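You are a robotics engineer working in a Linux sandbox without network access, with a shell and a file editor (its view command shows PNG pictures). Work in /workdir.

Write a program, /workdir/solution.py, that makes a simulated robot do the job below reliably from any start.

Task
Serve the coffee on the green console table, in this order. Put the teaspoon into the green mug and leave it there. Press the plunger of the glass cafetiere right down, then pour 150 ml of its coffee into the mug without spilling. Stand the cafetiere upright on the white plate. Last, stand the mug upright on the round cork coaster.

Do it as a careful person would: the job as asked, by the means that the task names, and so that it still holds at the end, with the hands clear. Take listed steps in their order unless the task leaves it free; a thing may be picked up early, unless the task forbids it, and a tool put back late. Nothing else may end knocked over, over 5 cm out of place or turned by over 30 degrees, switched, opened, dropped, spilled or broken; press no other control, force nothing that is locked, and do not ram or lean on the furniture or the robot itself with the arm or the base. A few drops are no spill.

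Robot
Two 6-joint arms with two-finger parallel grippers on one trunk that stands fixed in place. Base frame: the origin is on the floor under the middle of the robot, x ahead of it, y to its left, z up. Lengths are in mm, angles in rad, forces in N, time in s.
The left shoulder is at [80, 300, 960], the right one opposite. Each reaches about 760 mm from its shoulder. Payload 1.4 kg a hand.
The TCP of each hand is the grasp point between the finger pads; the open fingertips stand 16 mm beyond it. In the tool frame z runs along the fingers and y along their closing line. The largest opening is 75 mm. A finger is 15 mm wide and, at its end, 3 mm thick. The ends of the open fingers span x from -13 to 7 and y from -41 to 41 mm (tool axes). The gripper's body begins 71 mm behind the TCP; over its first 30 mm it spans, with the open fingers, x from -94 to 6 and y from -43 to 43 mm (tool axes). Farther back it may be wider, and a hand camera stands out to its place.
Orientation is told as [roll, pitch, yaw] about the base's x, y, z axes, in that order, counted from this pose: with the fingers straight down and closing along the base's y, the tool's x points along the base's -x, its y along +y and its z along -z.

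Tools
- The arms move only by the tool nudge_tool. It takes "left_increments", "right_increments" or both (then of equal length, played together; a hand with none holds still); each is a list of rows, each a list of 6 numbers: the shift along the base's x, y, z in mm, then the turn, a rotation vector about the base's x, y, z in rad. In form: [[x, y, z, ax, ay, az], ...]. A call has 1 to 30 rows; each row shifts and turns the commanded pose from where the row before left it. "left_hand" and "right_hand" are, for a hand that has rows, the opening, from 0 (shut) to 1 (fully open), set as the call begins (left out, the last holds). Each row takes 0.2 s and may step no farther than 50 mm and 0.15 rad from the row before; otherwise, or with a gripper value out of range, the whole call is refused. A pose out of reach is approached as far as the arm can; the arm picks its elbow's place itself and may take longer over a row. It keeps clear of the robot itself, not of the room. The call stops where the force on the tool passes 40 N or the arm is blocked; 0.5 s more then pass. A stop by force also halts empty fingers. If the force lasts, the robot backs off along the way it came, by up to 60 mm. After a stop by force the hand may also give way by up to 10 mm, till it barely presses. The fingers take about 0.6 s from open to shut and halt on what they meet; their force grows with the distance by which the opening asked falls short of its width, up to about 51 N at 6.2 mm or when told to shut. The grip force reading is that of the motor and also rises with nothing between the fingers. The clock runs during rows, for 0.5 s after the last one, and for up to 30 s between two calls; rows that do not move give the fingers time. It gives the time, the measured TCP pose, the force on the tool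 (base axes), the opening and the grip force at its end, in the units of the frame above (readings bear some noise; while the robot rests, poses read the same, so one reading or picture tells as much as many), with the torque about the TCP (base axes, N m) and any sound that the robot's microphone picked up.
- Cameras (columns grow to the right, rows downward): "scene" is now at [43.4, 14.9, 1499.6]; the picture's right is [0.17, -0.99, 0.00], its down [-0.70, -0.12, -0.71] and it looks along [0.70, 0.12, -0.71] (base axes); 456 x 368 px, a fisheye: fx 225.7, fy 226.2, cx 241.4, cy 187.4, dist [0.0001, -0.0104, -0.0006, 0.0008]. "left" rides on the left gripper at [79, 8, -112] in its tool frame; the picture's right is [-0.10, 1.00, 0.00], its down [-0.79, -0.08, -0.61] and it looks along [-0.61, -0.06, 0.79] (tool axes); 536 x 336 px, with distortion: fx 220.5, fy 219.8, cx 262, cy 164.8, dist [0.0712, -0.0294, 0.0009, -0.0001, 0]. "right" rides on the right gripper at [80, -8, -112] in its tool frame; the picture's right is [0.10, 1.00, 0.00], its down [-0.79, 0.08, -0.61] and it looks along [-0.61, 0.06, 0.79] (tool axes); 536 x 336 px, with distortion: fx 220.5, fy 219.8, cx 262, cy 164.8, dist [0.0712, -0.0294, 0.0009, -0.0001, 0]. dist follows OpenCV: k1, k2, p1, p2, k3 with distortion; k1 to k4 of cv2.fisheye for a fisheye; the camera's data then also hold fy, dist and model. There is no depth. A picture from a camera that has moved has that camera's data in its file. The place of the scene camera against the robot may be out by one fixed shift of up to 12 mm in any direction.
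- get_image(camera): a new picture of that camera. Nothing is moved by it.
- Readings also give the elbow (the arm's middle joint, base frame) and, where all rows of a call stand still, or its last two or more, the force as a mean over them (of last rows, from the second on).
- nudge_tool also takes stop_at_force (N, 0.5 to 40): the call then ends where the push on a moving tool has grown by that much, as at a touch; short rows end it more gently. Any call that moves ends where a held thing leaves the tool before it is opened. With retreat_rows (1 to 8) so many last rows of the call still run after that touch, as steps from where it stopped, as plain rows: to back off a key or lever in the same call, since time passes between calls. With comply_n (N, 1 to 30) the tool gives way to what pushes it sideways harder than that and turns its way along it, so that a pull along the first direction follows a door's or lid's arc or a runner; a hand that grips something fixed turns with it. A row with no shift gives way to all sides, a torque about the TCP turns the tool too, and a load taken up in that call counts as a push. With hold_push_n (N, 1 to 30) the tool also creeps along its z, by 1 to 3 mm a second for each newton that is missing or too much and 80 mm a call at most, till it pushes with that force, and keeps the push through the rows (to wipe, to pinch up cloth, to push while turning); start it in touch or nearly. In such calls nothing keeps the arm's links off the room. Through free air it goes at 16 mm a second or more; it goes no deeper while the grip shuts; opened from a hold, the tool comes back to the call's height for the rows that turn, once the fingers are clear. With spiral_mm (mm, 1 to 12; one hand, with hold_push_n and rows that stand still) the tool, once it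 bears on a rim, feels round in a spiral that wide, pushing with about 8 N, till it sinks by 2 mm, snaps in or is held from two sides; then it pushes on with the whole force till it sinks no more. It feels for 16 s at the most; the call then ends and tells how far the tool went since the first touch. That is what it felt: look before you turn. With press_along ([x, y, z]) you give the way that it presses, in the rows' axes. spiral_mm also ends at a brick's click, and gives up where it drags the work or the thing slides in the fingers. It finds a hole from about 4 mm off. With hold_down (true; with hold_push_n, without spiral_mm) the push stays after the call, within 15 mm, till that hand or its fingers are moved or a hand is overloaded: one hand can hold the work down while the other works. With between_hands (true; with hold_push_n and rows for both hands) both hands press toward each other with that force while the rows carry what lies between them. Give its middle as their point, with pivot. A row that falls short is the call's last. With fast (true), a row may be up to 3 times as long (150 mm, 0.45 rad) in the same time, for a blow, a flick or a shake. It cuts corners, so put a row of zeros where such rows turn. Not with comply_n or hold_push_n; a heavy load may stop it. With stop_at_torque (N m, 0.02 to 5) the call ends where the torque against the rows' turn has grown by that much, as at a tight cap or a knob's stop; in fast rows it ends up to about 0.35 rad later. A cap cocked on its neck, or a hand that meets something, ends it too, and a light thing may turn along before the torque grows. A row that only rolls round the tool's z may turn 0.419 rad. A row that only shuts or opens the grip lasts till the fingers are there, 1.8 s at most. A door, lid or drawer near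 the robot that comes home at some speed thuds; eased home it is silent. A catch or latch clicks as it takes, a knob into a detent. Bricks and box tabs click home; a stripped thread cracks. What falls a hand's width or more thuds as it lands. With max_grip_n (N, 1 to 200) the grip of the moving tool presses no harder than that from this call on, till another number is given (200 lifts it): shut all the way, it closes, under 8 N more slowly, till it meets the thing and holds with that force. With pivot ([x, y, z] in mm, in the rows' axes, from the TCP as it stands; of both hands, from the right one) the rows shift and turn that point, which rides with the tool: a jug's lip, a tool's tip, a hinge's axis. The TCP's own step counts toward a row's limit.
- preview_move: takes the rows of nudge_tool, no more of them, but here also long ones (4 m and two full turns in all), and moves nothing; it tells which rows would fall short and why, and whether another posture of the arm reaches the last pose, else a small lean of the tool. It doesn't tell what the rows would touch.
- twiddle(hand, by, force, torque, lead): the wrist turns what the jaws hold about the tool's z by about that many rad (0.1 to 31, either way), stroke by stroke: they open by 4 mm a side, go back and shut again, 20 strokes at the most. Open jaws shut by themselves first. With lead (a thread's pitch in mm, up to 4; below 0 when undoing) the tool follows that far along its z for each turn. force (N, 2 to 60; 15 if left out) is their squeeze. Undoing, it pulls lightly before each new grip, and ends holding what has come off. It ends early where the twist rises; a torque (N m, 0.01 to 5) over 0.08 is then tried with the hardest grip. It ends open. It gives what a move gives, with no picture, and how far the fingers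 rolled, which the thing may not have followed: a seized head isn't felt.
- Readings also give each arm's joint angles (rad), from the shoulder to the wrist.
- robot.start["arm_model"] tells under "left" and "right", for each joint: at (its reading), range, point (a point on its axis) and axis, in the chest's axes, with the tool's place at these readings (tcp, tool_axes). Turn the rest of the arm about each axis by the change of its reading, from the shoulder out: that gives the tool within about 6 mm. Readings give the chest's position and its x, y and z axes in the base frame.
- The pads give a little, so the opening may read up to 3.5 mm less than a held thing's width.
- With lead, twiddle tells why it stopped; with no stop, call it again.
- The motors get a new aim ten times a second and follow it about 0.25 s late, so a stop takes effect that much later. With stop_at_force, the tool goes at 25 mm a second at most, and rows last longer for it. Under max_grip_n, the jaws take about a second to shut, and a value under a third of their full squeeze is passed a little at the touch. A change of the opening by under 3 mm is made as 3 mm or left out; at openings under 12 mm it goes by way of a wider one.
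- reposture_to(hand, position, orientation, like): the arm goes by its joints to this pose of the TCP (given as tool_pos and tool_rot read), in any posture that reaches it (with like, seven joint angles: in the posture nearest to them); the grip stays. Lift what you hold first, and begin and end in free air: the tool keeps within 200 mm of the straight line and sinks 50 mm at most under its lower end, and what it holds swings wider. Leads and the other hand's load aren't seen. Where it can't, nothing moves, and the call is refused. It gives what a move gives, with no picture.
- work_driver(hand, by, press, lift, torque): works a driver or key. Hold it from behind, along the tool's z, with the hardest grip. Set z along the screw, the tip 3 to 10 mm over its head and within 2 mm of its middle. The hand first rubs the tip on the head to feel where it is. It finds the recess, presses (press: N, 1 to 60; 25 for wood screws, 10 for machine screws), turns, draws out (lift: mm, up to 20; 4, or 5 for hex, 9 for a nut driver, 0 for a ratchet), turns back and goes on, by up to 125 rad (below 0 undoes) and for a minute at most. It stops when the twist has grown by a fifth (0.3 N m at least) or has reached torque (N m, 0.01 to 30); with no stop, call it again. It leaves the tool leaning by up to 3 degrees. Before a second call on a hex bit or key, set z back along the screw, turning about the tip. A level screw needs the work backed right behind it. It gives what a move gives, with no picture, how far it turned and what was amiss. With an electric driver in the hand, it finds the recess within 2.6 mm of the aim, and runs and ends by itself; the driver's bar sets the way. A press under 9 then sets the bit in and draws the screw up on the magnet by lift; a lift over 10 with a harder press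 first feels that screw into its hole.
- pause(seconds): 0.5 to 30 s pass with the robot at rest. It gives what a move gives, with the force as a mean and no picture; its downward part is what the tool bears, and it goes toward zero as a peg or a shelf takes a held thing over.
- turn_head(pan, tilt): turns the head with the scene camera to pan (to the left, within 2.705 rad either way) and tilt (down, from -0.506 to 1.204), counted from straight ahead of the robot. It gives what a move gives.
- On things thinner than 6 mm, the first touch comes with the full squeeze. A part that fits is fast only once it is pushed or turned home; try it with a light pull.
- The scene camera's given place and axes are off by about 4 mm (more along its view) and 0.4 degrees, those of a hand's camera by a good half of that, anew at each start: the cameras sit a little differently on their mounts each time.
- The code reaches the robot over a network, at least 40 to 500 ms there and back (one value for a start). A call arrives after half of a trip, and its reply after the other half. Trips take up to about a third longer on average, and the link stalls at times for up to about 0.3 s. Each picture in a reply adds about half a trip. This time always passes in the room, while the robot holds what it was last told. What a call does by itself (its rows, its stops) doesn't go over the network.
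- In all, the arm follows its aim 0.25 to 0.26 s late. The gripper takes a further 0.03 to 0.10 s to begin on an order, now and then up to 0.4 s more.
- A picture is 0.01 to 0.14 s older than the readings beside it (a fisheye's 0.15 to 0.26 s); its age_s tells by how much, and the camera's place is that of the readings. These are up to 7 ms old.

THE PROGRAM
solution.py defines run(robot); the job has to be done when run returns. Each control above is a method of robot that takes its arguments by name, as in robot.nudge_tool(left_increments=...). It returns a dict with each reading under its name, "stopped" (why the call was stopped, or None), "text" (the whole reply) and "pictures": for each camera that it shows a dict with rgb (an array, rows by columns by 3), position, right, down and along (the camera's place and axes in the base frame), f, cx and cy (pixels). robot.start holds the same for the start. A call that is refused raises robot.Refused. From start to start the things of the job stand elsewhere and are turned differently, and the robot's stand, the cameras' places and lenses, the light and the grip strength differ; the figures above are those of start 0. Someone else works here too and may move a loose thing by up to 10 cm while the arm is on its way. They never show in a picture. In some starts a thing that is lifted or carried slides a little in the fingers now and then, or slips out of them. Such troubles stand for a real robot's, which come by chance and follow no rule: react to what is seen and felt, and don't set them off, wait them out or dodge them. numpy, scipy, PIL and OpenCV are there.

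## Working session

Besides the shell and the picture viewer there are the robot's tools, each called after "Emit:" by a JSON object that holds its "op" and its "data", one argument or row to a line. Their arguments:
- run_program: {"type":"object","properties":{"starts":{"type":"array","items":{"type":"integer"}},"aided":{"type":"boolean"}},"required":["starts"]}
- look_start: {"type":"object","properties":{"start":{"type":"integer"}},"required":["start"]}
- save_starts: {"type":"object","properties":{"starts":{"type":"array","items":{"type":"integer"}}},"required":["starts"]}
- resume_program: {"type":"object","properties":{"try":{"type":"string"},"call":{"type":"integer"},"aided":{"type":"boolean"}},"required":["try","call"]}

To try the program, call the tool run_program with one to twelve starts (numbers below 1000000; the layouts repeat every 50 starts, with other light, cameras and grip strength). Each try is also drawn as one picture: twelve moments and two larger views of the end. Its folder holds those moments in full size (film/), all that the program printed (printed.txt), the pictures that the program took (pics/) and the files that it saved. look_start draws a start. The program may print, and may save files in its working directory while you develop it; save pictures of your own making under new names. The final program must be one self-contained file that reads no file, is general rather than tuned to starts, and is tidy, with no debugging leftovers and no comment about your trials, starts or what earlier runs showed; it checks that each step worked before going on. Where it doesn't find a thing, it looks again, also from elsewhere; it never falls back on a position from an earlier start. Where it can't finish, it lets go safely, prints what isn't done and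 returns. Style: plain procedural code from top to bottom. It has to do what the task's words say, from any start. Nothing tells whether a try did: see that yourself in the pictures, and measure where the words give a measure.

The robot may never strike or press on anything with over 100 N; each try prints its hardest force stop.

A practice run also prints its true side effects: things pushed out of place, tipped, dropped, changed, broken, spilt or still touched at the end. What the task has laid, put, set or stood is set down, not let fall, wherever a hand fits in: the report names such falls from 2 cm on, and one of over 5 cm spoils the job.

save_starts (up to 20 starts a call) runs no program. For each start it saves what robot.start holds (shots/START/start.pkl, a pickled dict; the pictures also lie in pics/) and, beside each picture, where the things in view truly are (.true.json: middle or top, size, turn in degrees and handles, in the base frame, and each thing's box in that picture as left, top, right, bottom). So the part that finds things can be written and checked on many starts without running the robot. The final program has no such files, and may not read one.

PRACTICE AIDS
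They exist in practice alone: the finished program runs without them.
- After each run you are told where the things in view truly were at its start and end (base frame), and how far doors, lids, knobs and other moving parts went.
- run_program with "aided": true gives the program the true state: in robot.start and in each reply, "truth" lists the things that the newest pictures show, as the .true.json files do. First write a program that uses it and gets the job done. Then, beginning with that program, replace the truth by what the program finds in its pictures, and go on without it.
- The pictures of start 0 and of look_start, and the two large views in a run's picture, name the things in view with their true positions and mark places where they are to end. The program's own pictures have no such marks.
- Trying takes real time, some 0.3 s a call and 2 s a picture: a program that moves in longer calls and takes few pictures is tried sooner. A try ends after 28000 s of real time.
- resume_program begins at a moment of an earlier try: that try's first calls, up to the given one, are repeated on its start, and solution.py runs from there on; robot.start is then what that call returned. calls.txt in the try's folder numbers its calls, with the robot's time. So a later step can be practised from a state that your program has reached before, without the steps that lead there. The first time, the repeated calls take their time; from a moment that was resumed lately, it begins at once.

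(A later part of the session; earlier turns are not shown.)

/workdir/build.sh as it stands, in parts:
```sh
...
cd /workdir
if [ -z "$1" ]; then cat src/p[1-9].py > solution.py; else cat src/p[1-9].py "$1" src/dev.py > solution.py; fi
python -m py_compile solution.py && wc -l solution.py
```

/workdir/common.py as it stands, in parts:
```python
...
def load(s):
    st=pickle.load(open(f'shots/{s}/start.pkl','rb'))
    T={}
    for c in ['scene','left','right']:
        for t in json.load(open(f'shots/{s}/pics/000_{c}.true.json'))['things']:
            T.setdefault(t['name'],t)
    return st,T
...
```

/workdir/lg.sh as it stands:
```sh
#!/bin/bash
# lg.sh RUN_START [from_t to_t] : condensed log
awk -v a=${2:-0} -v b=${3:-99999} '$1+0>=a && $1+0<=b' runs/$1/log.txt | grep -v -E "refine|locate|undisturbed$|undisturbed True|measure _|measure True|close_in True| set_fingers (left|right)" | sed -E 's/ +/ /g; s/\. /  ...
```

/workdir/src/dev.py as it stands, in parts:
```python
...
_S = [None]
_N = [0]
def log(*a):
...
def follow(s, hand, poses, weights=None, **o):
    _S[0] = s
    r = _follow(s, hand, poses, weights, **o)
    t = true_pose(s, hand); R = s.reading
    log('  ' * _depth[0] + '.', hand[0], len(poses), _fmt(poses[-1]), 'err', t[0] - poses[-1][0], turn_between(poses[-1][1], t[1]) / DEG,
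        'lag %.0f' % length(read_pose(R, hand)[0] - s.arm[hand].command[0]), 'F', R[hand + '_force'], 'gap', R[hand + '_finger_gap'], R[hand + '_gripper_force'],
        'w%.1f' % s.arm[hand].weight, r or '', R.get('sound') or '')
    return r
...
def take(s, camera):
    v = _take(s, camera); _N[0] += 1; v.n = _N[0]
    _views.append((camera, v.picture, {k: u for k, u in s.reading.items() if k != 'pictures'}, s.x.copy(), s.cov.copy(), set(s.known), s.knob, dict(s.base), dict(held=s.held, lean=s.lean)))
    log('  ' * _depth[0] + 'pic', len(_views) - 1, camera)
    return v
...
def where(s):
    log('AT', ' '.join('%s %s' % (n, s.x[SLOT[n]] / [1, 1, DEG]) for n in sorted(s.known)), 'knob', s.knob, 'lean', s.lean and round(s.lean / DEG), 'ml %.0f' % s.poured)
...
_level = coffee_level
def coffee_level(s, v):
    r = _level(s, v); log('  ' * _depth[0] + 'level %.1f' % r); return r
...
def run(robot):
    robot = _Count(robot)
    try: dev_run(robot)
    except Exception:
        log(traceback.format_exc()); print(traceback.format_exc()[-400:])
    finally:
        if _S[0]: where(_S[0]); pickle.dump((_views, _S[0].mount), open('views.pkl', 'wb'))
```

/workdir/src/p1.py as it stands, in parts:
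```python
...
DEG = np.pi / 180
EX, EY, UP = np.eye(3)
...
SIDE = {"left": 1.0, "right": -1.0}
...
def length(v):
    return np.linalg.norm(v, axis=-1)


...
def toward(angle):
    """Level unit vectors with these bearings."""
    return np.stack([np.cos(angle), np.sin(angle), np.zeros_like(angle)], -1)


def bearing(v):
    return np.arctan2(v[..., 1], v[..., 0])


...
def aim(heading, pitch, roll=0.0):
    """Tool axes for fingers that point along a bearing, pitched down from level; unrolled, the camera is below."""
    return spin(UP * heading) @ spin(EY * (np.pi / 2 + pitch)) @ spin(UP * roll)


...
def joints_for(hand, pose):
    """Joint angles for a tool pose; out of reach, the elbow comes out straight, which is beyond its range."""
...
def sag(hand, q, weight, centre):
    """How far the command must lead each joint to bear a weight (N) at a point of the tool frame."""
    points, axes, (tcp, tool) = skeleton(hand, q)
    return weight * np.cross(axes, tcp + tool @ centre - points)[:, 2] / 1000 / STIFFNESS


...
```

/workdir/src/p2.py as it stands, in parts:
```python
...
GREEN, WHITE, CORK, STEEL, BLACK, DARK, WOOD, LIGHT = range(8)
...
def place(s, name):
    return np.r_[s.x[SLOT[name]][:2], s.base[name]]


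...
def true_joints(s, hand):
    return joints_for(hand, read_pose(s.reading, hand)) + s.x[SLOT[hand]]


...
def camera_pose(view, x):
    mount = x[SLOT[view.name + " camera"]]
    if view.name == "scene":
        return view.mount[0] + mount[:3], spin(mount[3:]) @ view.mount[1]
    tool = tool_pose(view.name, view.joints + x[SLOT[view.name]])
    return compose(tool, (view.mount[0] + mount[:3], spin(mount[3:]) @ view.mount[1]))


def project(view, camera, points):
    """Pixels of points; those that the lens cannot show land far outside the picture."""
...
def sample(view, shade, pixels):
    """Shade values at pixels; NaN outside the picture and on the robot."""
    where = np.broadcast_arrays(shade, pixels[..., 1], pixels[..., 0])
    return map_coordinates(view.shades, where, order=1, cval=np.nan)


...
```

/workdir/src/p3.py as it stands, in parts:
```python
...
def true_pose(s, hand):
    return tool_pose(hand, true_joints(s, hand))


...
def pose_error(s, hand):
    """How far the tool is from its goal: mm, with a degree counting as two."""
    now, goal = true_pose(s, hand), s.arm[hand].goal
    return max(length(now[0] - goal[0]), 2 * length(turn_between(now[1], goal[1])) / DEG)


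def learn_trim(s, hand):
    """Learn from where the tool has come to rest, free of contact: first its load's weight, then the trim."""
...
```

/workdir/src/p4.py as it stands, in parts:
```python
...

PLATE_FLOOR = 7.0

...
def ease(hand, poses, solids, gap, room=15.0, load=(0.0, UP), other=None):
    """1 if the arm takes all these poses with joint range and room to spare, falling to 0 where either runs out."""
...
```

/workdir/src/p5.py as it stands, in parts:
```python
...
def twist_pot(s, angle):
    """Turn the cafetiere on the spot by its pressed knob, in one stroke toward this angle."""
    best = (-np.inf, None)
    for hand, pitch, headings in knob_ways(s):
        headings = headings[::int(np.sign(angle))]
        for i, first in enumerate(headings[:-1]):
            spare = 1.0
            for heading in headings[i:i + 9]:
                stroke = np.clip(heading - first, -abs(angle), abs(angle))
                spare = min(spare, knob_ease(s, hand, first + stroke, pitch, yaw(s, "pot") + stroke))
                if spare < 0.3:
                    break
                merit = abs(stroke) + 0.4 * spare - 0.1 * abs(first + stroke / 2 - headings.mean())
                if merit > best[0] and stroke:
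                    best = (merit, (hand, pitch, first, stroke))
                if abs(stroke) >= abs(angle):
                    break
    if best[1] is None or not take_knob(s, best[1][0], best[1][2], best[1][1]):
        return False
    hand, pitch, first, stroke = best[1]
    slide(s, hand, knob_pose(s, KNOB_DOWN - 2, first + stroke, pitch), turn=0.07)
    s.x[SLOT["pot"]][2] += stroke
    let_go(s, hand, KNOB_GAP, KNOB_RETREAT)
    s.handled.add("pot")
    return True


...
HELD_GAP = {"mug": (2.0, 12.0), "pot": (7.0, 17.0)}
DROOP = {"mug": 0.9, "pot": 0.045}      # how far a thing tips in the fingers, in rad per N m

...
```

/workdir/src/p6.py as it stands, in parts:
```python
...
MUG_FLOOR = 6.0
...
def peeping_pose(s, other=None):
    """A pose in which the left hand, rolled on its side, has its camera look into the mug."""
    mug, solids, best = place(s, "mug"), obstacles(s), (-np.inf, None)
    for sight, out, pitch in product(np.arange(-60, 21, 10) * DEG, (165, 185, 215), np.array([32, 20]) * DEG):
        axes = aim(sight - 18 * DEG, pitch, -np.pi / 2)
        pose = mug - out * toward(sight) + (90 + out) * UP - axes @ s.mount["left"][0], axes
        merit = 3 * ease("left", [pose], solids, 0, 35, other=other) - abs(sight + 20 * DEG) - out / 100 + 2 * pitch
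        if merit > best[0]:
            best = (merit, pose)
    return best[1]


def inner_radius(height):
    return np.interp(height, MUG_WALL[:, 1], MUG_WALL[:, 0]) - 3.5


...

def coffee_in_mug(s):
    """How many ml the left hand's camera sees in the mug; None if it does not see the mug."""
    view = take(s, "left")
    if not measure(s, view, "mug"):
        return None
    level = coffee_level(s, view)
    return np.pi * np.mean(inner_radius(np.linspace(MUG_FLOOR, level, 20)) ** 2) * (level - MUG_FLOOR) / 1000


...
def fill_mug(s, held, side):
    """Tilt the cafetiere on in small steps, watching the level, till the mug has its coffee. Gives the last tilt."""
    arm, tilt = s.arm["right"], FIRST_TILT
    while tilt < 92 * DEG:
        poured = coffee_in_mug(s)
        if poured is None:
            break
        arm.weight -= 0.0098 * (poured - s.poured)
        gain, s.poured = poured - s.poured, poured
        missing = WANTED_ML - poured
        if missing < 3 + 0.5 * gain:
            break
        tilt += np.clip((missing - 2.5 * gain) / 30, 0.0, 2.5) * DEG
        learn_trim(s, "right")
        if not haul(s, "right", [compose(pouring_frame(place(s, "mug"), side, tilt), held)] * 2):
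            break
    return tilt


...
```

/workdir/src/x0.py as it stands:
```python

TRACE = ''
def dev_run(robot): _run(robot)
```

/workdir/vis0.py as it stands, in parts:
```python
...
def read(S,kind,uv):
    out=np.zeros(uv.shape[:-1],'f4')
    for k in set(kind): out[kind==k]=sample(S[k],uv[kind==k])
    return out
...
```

View /workdir/v/a.png

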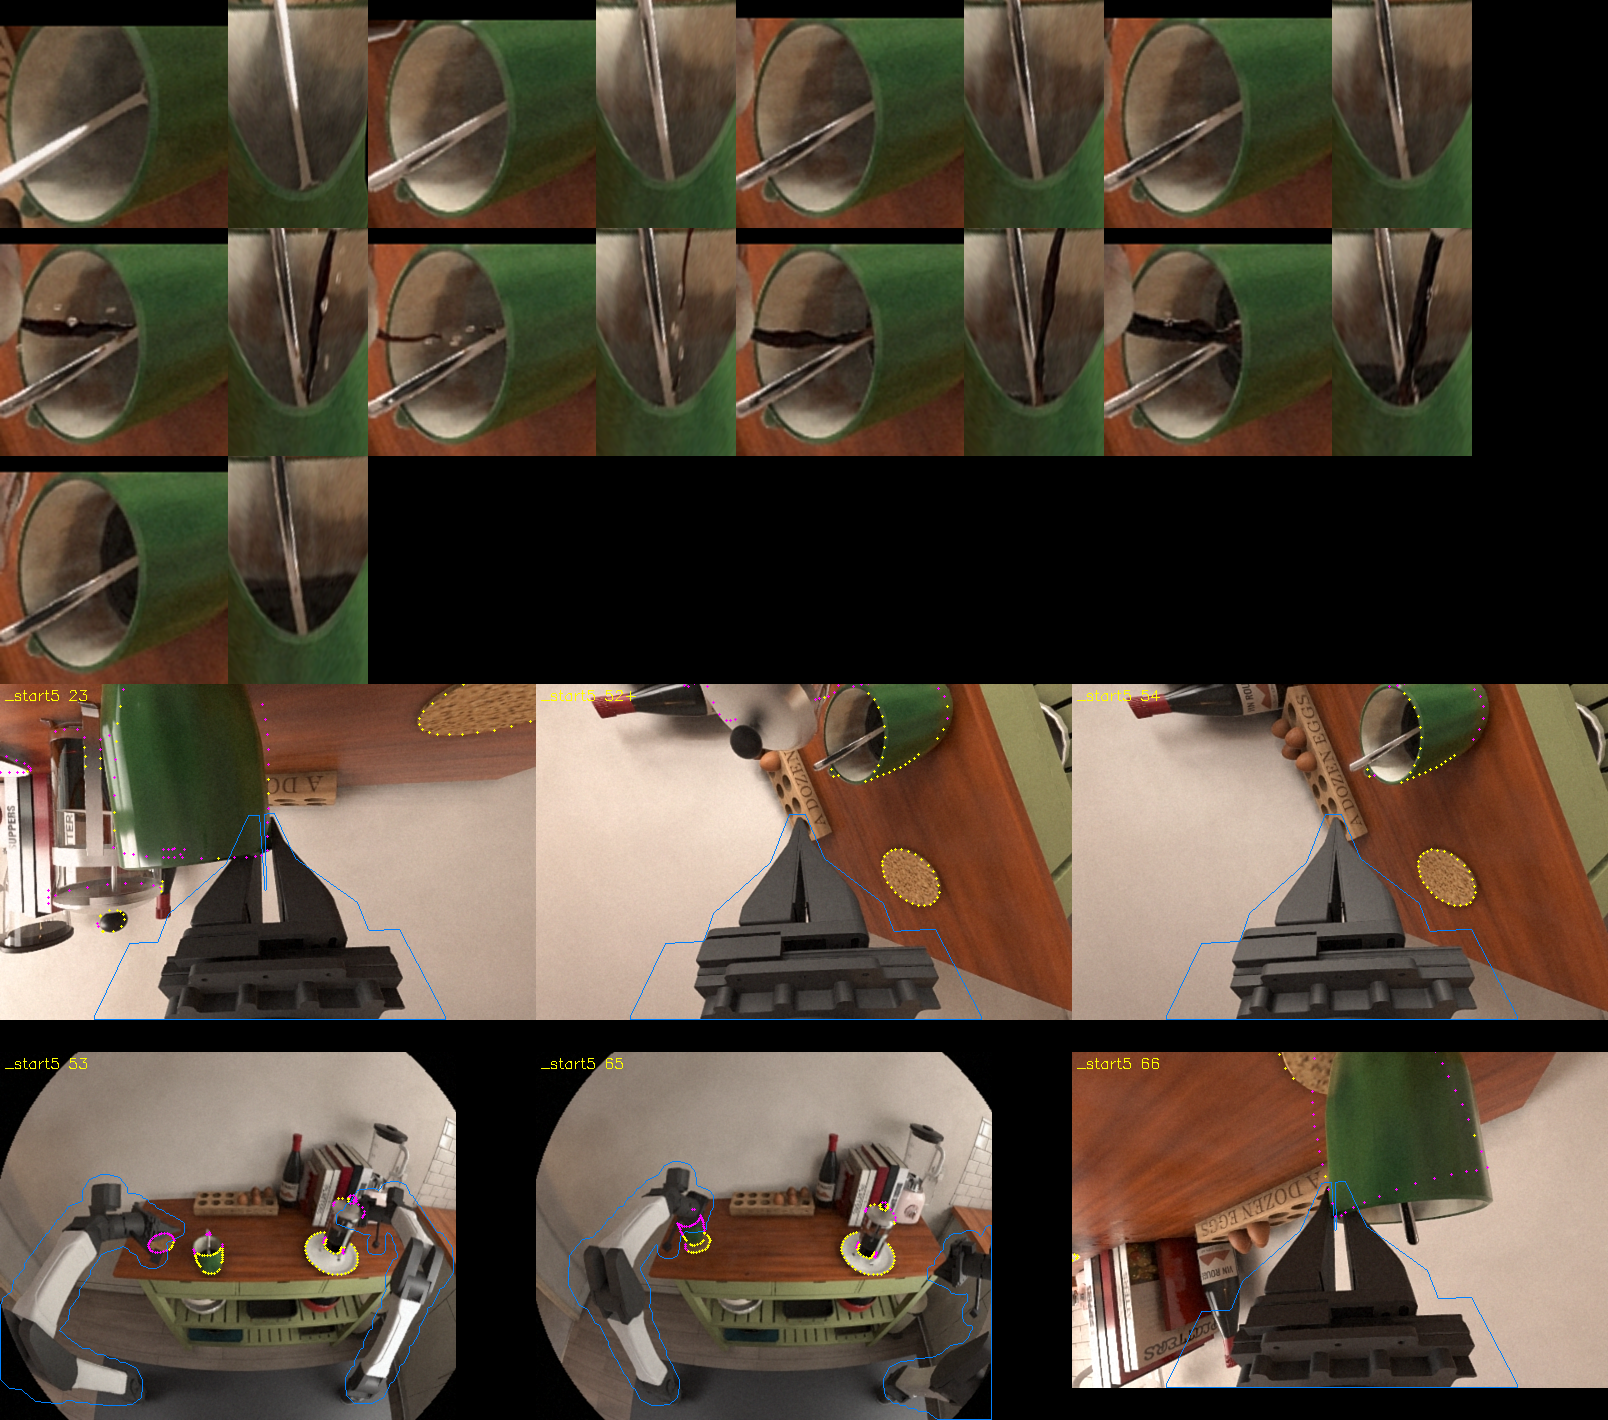

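```bash
cd /workdir; python - <<'EOF'
p=open('src/p6.py').read()
a=p.index('    for sight, out, pitch in product');b=p.index('        if merit > best[0]')
p=p[:a]+'''    for sight, out, pitch in product(np.arange(-60, 21, 10) * DEG, (125, 145, 170), np.array([36, 24, 12]) * DEG):
        axes = aim(sight - 26 * DEG, pitch, -np.pi / 2)
        pose = mug - out * toward(sight) + (65 + 1.6 * out) * UP - axes @ s.mount["left"][0], axes
        merit = 3 * ease("left", [pose], solids, 0, 30, other=other) - abs(sight + 20 * DEG) - out / 100 + 2 * pitch
'''+p[b:]
a=p.index('def coffee_level');b=p.index('def coffee_in_mug')
p=p[:a]+'''def shows_in_mug(points, eye):
    """Whether points in or over the mug (from its origin) can be seen past its wall."""
    at_rim = points + (eye - points) * np.maximum(100 - points[..., 2:], 0) / (eye[2] - points[..., 2:])
    return (points[..., 2] > 100) | (length(at_rim[..., :2]) < 38)


def coffee_level(s, view):
    """The height at which the mug's far inner wall turns from dark to pale, or that of its floor."""
    camera, mug = camera_pose(view, s.x), place(s, "mug")
    heights = np.arange(MUG_FLOOR - 4, 85, 0.5)[:, None]
    spokes = toward(bearing(mug - camera[0]) + np.linspace(-45, 45, 31) * DEG)
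    points = inner_radius(heights)[..., None] * spokes + heights[..., None] * UP
    light = np.where(shows_in_mug(points, camera[0] - mug), sample(view, LIGHT, project(view, camera, mug + points)), np.nan)
    rises = np.ma.masked_invalid(light[12:] - light[:-12])
    rise = np.where(rises.count(1) > 10, np.ma.median(rises, 1).filled(0), 0)
    if rise.max() < 0.3:
        return MUG_FLOOR
    near = np.maximum(rise - 0.7 * rise.max(), 0) * (np.abs(np.arange(len(rise)) - np.argmax(rise)) < 10)
    return near @ heights[6:-6, 0] / near.sum()


'''+p[b:]
p=p.replace('''        if missing < 3 + 0.5 * gain:
            break
        tilt += np.clip((missing - 2.5 * gain) / 30, 0.0, 2.5) * DEG
        learn_trim(s, "right")
''','''        if missing < 2 + 0.5 * gain:
            break
        tilt += np.clip((missing - 1.0 * gain) / 30, 0.0, 2.5) * DEG
        if pose_error(s, "right") > 8:
            learn_trim(s, "right")
''')
open('src/p6.py','w').write(p)
p=open('src/p4.py').read().replace("PLATE_FLOOR = 7.0","PLATE_FLOOR = 6.0");open('src/p4.py','w').write(p)
p=open('src/p5.py').read().replace('DROOP = {"mug": 0.9','DROOP = {"mug": 0.5');open('src/p5.py','w').write(p)
p=open('src/dev.py').read()
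p=p.replace("    t = true_pose(s, hand); R = s.reading\n","""    t = true_pose(s, hand); R = s.reading; A = s.arm[hand]; q = joints_for(hand, poses[-1])
    _moves.append((hand, len(poses), q, true_joints(s, hand), A.way.copy(), A.trim.copy(), sag(hand, q, A.weight, A.centre), A.weight, s.held, R[hand + '_finger_gap'], R['time']))
""").replace("_N = [0]","_N = [0]; _moves = []").replace("open('views.pkl', 'wb'))","open('views.pkl', 'wb')); pickle.dump(_moves, open('moves.pkl', 'wb'))")
p=p.replace("dict(held=s.held, lean=s.lean)","dict(held=s.held, lean=s.lean, goals={h: s.arm[h].goal for h in SIDE})")
open('src/dev.py','w').write(p)
EOF
./build.sh src/x0.py; python -c "
from dv import *
print(load(0)[0]['pictures']['left'].keys())"
```

```text
1583 solution.py
dict_keys(['position', 'right', 'down', 'along', 'f', 'cx', 'cy', 'fy', 'dist', 'model', 'age_s', 'rgb'])
```

Emit:
{"op": "run_program", "data": {
  "starts": [14,40,2]
}}

```text
start 14: the program ran to its end; ended at 337 s after 203 calls; force stops 0; side effects: teaspoon on the floor; picture: runs/024_start14/film.png
truly, at the start (base frame, mm): teaspoon middle [480.0, 30.0, 919.0], turned -90.0 degrees; green mug middle [595.0, 57.0, 962.0], turned 154.0 degrees; cafetiere plunger middle [670.0, -102.0, 1115.0], slid to 0.2 (shut 0.0, open 118.0); cafetiere middle [643.0, -98.0, 996.0], turned 172.0 degrees; side plate middle [549.0, -342.0, 922.0], turned -177.0 degrees; coaster middle [603.0, 272.0, 915.0], turned -27.0 degrees; middle console drawer middle [597.0, -190.0, 808.0], slid to 0.0 (shut 0.0, open 270.0); left console drawer middle [597.0, 126.0, 808.0], slid to 0.0 (shut 0.0, open 270.0); right console drawer middle [597.0, -507.0, 808.0], slid to 0.0 (shut 0.0, open 270.0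)
truly, at the end (base frame, mm): teaspoon middle [-309.0, 354.0, 8.0], turned 134.0 degrees; green mug middle [595.0, 57.0, 962.0], turned 154.0 degrees; cafetiere plunger middle [670.0, -102.0, 1115.0], slid to 0.2 (shut 0.0, open 118.0); cafetiere middle [643.0, -98.0, 996.0], turned 172.0 degrees; side plate middle [549.0, -342.0, 922.0], turned -177.0 degrees; coaster middle [603.0, 272.0, 915.0], turned -27.0 degrees; right console drawer middle [597.0, -507.0, 808.0], slid to 0.0 (shut 0.0, open 270.0)
truly, parts that move: cafetiere plunger slides from 0 (shut) to 118 (open) mm: 0.2 at the start, 0.2 to 0.2 on the way, 0.2 at the end; middle console drawer slides from 0 (shut) to 270 (open) mm: 0 at the start, 0 to 0 on the way, 0 at the end; left console drawer slides from 0 (shut) to 270 (open) mm: 0 at the start, 0 to 0 on the way, 0 at the end; right console drawer slides from 0 (shut) to 270 (open) mm: 0 at the start, 0 to 0 on the way, 0 at the end
Not done: the teaspoon is not in the mug; the plunger is not pressed down; the 150 ml are not poured; the cafetiere is not on the plate; the mug is not on the coaster.

start 40: the program ran to its end; ended at 359 s after 186 calls; force stops 0; side effects: none; picture: runs/024_start40/film.png
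truly, at the start (base frame, mm): teaspoon middle [456.0, 200.0, 919.0], turned -96.0 degrees; green mug middle [570.0, 220.0, 962.0], turned 0.0 degrees; cafetiere plunger middle [620.0, 98.0, 1115.0], slid to 0.2 (shut 0.0, open 118.0); cafetiere middle [598.0, 81.0, 996.0], turned -141.0 degrees; side plate middle [510.0, -150.0, 922.0], turned -180.0 degrees; coaster middle [627.0, 350.0, 915.0], turned -16.0 degrees; coaster middle [528.0, -357.0, 790.0], turned -180.0 degrees; left console drawer middle [547.0, 276.0, 808.0], slid to 0.0 (shut 0.0, open 270.0); right console drawer middle [547.0, -357.0, 808.0], slid to 0.0 (shut 0.0, open 270.0); fork middle [598.0, 277.0, 798.0], turned -180.0 degrees; middle console drawer middle [547.0, -40.0, 808.0], slid to 0.0 (shut 0.0, open 270.0); blender dial middle [641.0, -468.0, 986.0], turned to 0.0 degrees (shut 0.0, open 90.0); colander middle [590.0, 295.0, 604.0], turned -145.0 degrees; mixing bowl middle [590.0, 295.0, 578.0], turned -180.0 degrees; cafetiere lid middle [620.0, 98.0, 1094.0], turned -141.0 degrees; black saucepan middle [632.0, -327.0, 564.0], turned -20.0 degrees
truly, at the end (base frame, mm): teaspoon middle [428.0, 159.0, 976.0], turned -170.0 degrees; green mug middle [439.0, 162.0, 962.0], turned 4.0 degrees; cafetiere plunger middle [612.0, 93.0, 998.0], slid to 118.0 (shut 0.0, open 118.0); cafetiere middle [607.0, 66.0, 996.0], turned -100.0 degrees; side plate middle [510.0, -150.0, 922.0], turned -180.0 degrees; coaster middle [627.0, 350.0, 915.0], turned -16.0 degrees; blender dial middle [641.0, -468.0, 986.0], turned to 0.0 degrees (shut 0.0, open 90.0); right console drawer middle [547.0, -357.0, 808.0], slid to 0.0 (shut 0.0, open 270.0); left console drawer middle [547.0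, 276.0, 808.0], slid to 0.0 (shut 0.0, open 270.0); blender jug middle [710.0, -474.0, 1195.0], turned -168.0 degrees; grey cookbook middle [730.0, -340.0, 1054.0], turned -180.0 degrees; blender rotor middle [738.0, -468.0, 1099.0], turned to -0.0 degrees (shut 0.0, open 360.0); cafetiere lid middle [612.0, 93.0, 1094.0], turned -100.0 degrees; black cookbook middle [732.0, -300.0, 1058.0], turned -180.0 degrees
truly, parts that move: cafetiere plunger slides from 0 (shut) to 118 (open) mm: 0.2 at the start, 0.2 to 118 on the way, 118 at the end; left console drawer slides from 0 (shut) to 270 (open) mm: 0 at the start, 0 to 0 on the way, 0 at the end; right console drawer slides from 0 (shut) to 270 (open) mm: 0 at the start, 0 to 0 on the way, 0 at the end; middle console drawer slides from 0 (shut) to 270 (open) mm: 0 at the start, 0 to 0 on the way, 0 at the end; blender dial turns from 0 (shut) to 90 (open) degrees: 0 at the start, 0 to 0 on the way, 0 at the end; blender rotor turns from 0 (shut) to 360 (open) degrees: -0 at the start, -0 to -0 on the way, -0 at the end
Not done: the 150 ml are not poured; the cafetiere is not on the plate; the mug is not on the coaster.

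start 2: the program ran to its end; ended at 433 s after 258 calls; force stops 0; side effects: none; picture: runs/024_start2/film.png
truly, at the start (base frame, mm): teaspoon middle [491.0, -104.0, 919.0], turned 48.0 degrees; green mug middle [565.0, 100.0, 962.0], turned -109.0 degrees; cafetiere plunger middle [629.0, -110.0, 1115.0], slid to 0.2 (shut 0.0, open 118.0); cafetiere middle [640.0, -85.0, 996.0], turned 67.0 degrees; side plate middle [534.0, -325.0, 922.0], turned -169.0 degrees; coaster middle [633.0, 302.0, 915.0], turned 63.0 degrees; middle console drawer middle [597.0, -190.0, 808.0], slid to 0.0 (shut 0.0, open 270.0); left console drawer middle [597.0, 126.0, 808.0], slid to 0.0 (shut 0.0, open 270.0); right console drawer middle [597.0, -507.0, 808.0], slid to 0.0 (shut 0.0, open 270.0); cafetiere lid middle [629.0, -110.0, 1094.0], turned 67.0 degrees
truly, at the end (base frame, mm): teaspoon middle [646.0, 309.0, 979.0], turned -139.0 degrees; green mug middle [657.0, 299.0, 968.0], turned -8.0 degrees; cafetiere plunger middle [536.0, -326.0, 1004.0], slid to 118.0 (shut 0.0, open 118.0); cafetiere middle [557.0, -344.0, 1002.0], turned -42.0 degrees; side plate middle [534.0, -325.0, 922.0], turned -169.0 degrees; coaster middle [633.0, 302.0, 915.0], turned 63.0 degrees; cafetiere lid middle [536.0, -326.0, 1100.0], turned -40.0 degrees; right console drawer middle [597.0, -507.0, 808.0], slid to 0.0 (shut 0.0, open 270.0)
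truly, parts that move: cafetiere plunger slides from 0 (shut) to 118 (open) mm: 0.2 at the start, 0.2 to 118 on the way, 118 at the end; middle console drawer slides from 0 (shut) to 270 (open) mm: 0 at the start, 0 to 0 on the way, 0 at the end; left console drawer slides from 0 (shut) to 270 (open) mm: 0 at the start, 0 to 0 on the way, 0 at the end; right console drawer slides from 0 (shut) to 270 (open) mm: 0 at the start, 0 to 0 on the way, 0 at the end; blender dial turns from 0 (shut) to 90 (open) degrees: 0 at the start, 0 to 0 on the way, 0 at the end; blender rotor turns from 0 (shut) to 360 (open) degrees: -0 at the start, -0 to -0 on the way, -0 at the end
```

```bash
cd /workdir; W=150 ./lg.sh 024_start14 12 75 | grep -v -E " travel |SNAP" | sed -E 's/coaster.*mug/mug/; s/plate[^p]*pot/pot/'; echo; W=150 ./lg.sh 024_start40 130 400 | grep -E "AT|-> (pour|place|take|twist|measure|close|undist|coffee)|move_mug|twist_pot|blocked|left the|force" | sed -E 's/coaster.*mug/mug/; s/plate[^p]*pot/pot/' | head -32
```

```text
 31.2  l 32 <[492 58 987] h-88 p70 r180> err [-1.9 0.7 1] [0.4 0.1 -0.2] lag 4 F [-6.8,2.5,-2.9] gap 26.0 0.1 w0.0 
 31.2 pic 3 scene
 31.2 pic 4 right
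 31.2 pic 5 left
 33.8  l 4 <[492 75 944] h-88 p70 r180> err [-0.2 0.1 -3.4] [-0 0.2 0.2] lag 5 F [10.1,-2.8,2.3] gap 26.0 0.1 w0.0 
 34.7  l 1 <[492 75 944] h-88 p70 r180> err [-0.8 0.6 -2.2] [0.1 0.3 -0.1] lag 10 F [-3.1,0.2,-2.7] gap 26.0 0.1 w0.0 
 36.6  l 6 <[492 75 918] h-88 p70 r180> err [-0.6 -0.7 8.5] [-1.6 0.6 0.2] lag 13 F [6.2,-1.3,6.6] gap 25.7 0.1 w0.0 
 38.0 -> set_fingers 7.40
 39.5  l 4 <[492 75 953] h-88 p70 r180> err [-1.4 0.8 -2.8] [0.3 0.3 0.1] lag 9 F [0.4,1.0,-2.7] gap 7.4 54.0 w0.0 
 39.5 -> pick_spoon True
 39.5 dip_spoon left <[-92 0 16] h-0 p70 r180>
 43.8  l 31 <[630 77 1147] h-39 p16 r-20> err [-183.9 60.2 66] [-9.8 21.8 6.6] lag 0 F [0.9,0.4,0.3] gap 0.0 41.7 w0.0 stopped in row 15 (left hand): 
 43.8 pic 6 scene
 43.8 pic 7 right
 43.8 let_go left 26.00 [-15 0 -70]
 45.3  l 1 <[446 138 1213] h-41 p27 r-43> err [0.1 0 0] [-0.1 -0 -0.1] lag 0 F [-0.3,-1.8,0.4] gap 0.0 40.9 w0.0 
 46.7 -> set_fingers 26.00
 48.4  l 5 <[410 183 1254] h-41 p27 r-43> err [-1.4 0.7 2] [0.1 -0.5 0.1] lag 4 F [-1.0,-1.2,-3.8] gap 26.0 0.0 w0.0 
 48.4 -> dip_spoon True
 53.1  l 20 <[310 410 1100] h-25 p38 r-0> err [-1.6 -0.2 -0.3] [-0.2 0 0.2] lag 3 F [2.1,1.7,2.6] gap 0.0 41.6 w0.0 
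 59.9  l 30 <[616 76 1118] h-16 p36 r-90> err [-0.1 -0.2 3.7] [-0.1 -0.5 0.2] lag 4 F [-8.1,4.9,-6.2] gap 0.0 41.5 w0.0 
 59.9 pic 8 left
 59.9 -> spoon_into_mug False
 66.9  l 30 <[310 410 1100] h-25 p38 r-0> err [-0.9 -0.1 -1.4] [-0.4 0.3 0.1] lag 3 F [1.3,0.2,2.7] gap 0.0 41.2 w0.0 
 66.9 pic 9 scene
 66.9 pic 10 left
 66.9 pic 11 right
 72.5  l 13 <[320 270 1170] h-12 p40 r-0> err [-1.3 1.4 2.3] [-0.1 -0.4 -0.1] lag 5 F [-0.4,2.7,-2.6] gap 0.0 41.7 w0.0 

 136.8 -> take_knob True
 143.3 -> twist_pot True
 143.3 -> pour_coffee False
 151.2 AT mug [425.3 157.9 3] pot [621.1 96.6 -113.3] knob 209.0 lean 11 ml 0
 151.2 -> place_mug True
 151.2 twist_pot 0.23
 164.6 -> take_knob True
 169.7 -> twist_pot True
 169.7 -> pour_coffee False
 178.5 AT mug [425.2 157.6 3.5] pot [616.7 90.3 -101.3] knob 209.0 lean 11 ml 0
 178.5 -> place_mug True
 189.8 -> measure False
 189.8 -> close_in False
 189.8 -> take_pot False
 189.8 -> pour_coffee False
 197.9 AT mug [425.3 157.3 3.6] pot [617 90 -101.3] knob 209.0 lean 11 ml 0
 197.9 -> place_mug True
 209.2 -> measure False
 209.2 -> close_in False
 209.2 -> take_pot False
 209.2 -> pour_coffee False
 217.3 AT mug [425.2 157.2 3.8] pot [617.1 90.1 -101.4] knob 209.0 lean 11 ml 0
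 217.3 -> place_mug True
 229.1 -> measure False
 229.1 -> close_in False
 229.1 -> take_pot False
 229.1 -> pour_coffee False
 238.3 AT mug [425.3 157.1 4] pot [617 90.1 -101.3] knob 209.0 lean 11 ml 0
 238.3 -> place_mug True
 249.4 -> measure False
 249.4 -> close_in False
 249.4 -> take_pot False
```

```bash
cd /workdir; grep "stopped in row" runs/024_start14/log.txt | cut -c150-; sed -n 15,24p runs/024_start14/calls.txt | cut -c1-200; grep -E "pic" runs/024_start40/log.txt | awk '$1>185 && $1<191'; grep -B1 "measure False" runs/024_start40/log.txt | head -1 | cut -c1-220; W=150 ./lg.sh 024_start2 12 500 | grep -E "AT|-> (pour|place|take|measure|close|undist|coffee|push|dip)|move_mug|twist_pot [-0-9]|relay|stopped" | sed -E 's/coaster.*mug/mug/; s/plate[^p]*pot/pot/' | grep -v True | awk '/coffee_in_mug/{printf "%s:%s ",$1,$4;next}{print}'
```

```text
 in row 15 (left hand): the held thing left the tool; the commanded pose is now the measured one 

15 34.7 s nudge_tool
16 36.6 s nudge_tool
17 38.0 s nudge_tool
18 39.5 s nudge_tool
19 43.8 s nudge_tool
20 43.9 s get_image
21 44.2 s get_image
22 45.3 s nudge_tool
23 46.7 s nudge_tool
24 48.4 s nudge_tool
 189.8         pic 40 scene
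 189.8         pic 41 left
 189.8       pic 42 right
 189.8         refine right coa [ 0.1 -0.1 -0. ]/0.00 mug [-0.1  0.1 -0.1]/0.00 pla [-0.5  0.2  0. ]/0.17 pot [-0.1  0.  -0. ]/0.06 [ 1.9  0.5  1.  -1.1 -0.2  2.1]
 55.1 AT mug [572.8 125.8 -108.3] pot [632.1 -101.9 67] spoon [506.7 -29.4 78.7] knob 327.0 lean Non
 55.1 relay_spoon
 90.6 AT mug [573.8 126.1 -108.2] pot [633.8 -101.5 67] spoon [479.3 -26.9 79.8] knob 327.0 lean N
 90.6 relay_spoon
 124.2 AT mug [574.3 126.3 -108.1] pot [634.2 -101.5 67] spoon [504.2 -60.2 79.7] knob 327.0 lean No
 170.3 AT mug [574.9 126.5 -108.3] pot [634.6 -101.2 66.9] knob 327.0 lean 39 ml 0
 186.7  r 5 <[635 -101 1123] h19 p2 r0> err [0.7 0.3 2.3] [0.3 -0.2 -0.1] lag 0 F [-0.6,-1.0,0.1] gap 24.1 59.2 w-5.0 stopped in row 5 (right hand): t
 187.6 -> push_home 117.83
 197.4 AT mug [575.4 126.7 -108.4] pot [635.3 -100.6 67.5] knob 209.0 lean 39 ml 0
 197.4 move_mug <[-29 29 92] h45 p24 r-0> [500 80 -0.3]
 227.6 -> place_mug False
 227.6 -> pour_coffee False
 235.5 AT mug [501.1 80.8 -16.5] pot [635.2 -100.8 66.9] knob 209.0 lean 39 ml 0
 235.5 twist_pot 3.37
 261.8 -> pour_coffee False
 266.8 AT mug [501.4 80.7 -16.3] pot [633.1 -92.9 145.4] knob 209.0 lean 39 ml 0
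 266.8 twist_pot 2.00
 292.4 -> pour_coffee False
 297.4 AT mug [501 80.9 -16.4] pot [628.2 -86.5 -141.1] knob 209.0 lean 39 ml 0
 297.4 twist_pot 0.72
 320.3 -> pour_coffee False
 325.1 AT mug [501 80.9 -16.3] pot [623.6 -80.9 -102.4] knob 209.0 lean 39 ml 0
348.6:0.00 355.4:0.00 356.5:0.00 357.7:0.00 358.8:0.00 360.0:0.00 361.2:0.00 362.4:0.00 363.5:0.00 364.7:27.03 365.8:42.34 367.0:81.68 368.2:122.77 369.4:136.55 370.5:157.23 372.3:174.62  396.9 AT mug [501.4 82.1 -16.6] pot [547.5 -314.6 -40] knob 209.0 lean 39 ml 175
 396.9 AT mug [502 82.3 -16.5] pot [548.1 -314.8 -39.9] knob 209.0 lean 39 ml 175
 396.9 move_mug <[-7 -40 92] h-10 p35 r0> [641.3 313.4 -0.3] coaster
 432.8 AT mug [643 314 -4.4] pot [547.9 -314.7 -40.1] knob 209.0 lean 39 ml 175
 432.8 AT mug [643 314 -4.4] pot [547.9 -314.7 -40.1] knob 209.0 lean 39 ml 175
```

```bash
cd /workdir; grep "stopped in row" runs/024_start2/log.txt | cut -c150-; W=200 ./lg.sh 024_start2 178 187 | grep " r "; python vw.py 024_start40 1 3 42+ 40 024_start2/$(grep -E "pic .* right" runs/024_start2/log.txt | awk '$1>326 && $1<345{print $3}' | head -1)+ 024_start2/$(grep -E "pic .* right" runs/024_start2/log.txt | awk '$1>326 && $1<345{print $3}' | tail -1)+ 023_start5/36+ 023_start5/39+
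```

```text
ight hand): the arm was blocked; the commanded pose is now the measured one 
 178.7  r 5 <[635 -101 1241] h19 p-0 r0> err [-0.8 -0.2 0.6] [0.2 0.2 0.2] lag 4 F [-7.5,-2.1,-6.1] gap 51.8 0.0 w0.0 
 184.6  r 20 <[635 -101 1123] h19 p2 r0> err [0.9 -1.2 8.3] [0.5 -0.8 -0.2] lag 50 F [-2.1,-1.0,2.7] gap 24.1 59.4 w-3.0 
 186.7  r 5 <[635 -101 1123] h19 p2 r0> err [0.7 0.3 2.3] [0.3 -0.2 -0.1] lag 0 F [-0.6,-1.0,0.1] gap 24.1 59.2 w-5.0 stopped in row 5 (right hand): the arm was blocked; the commanded pose is now the 
```

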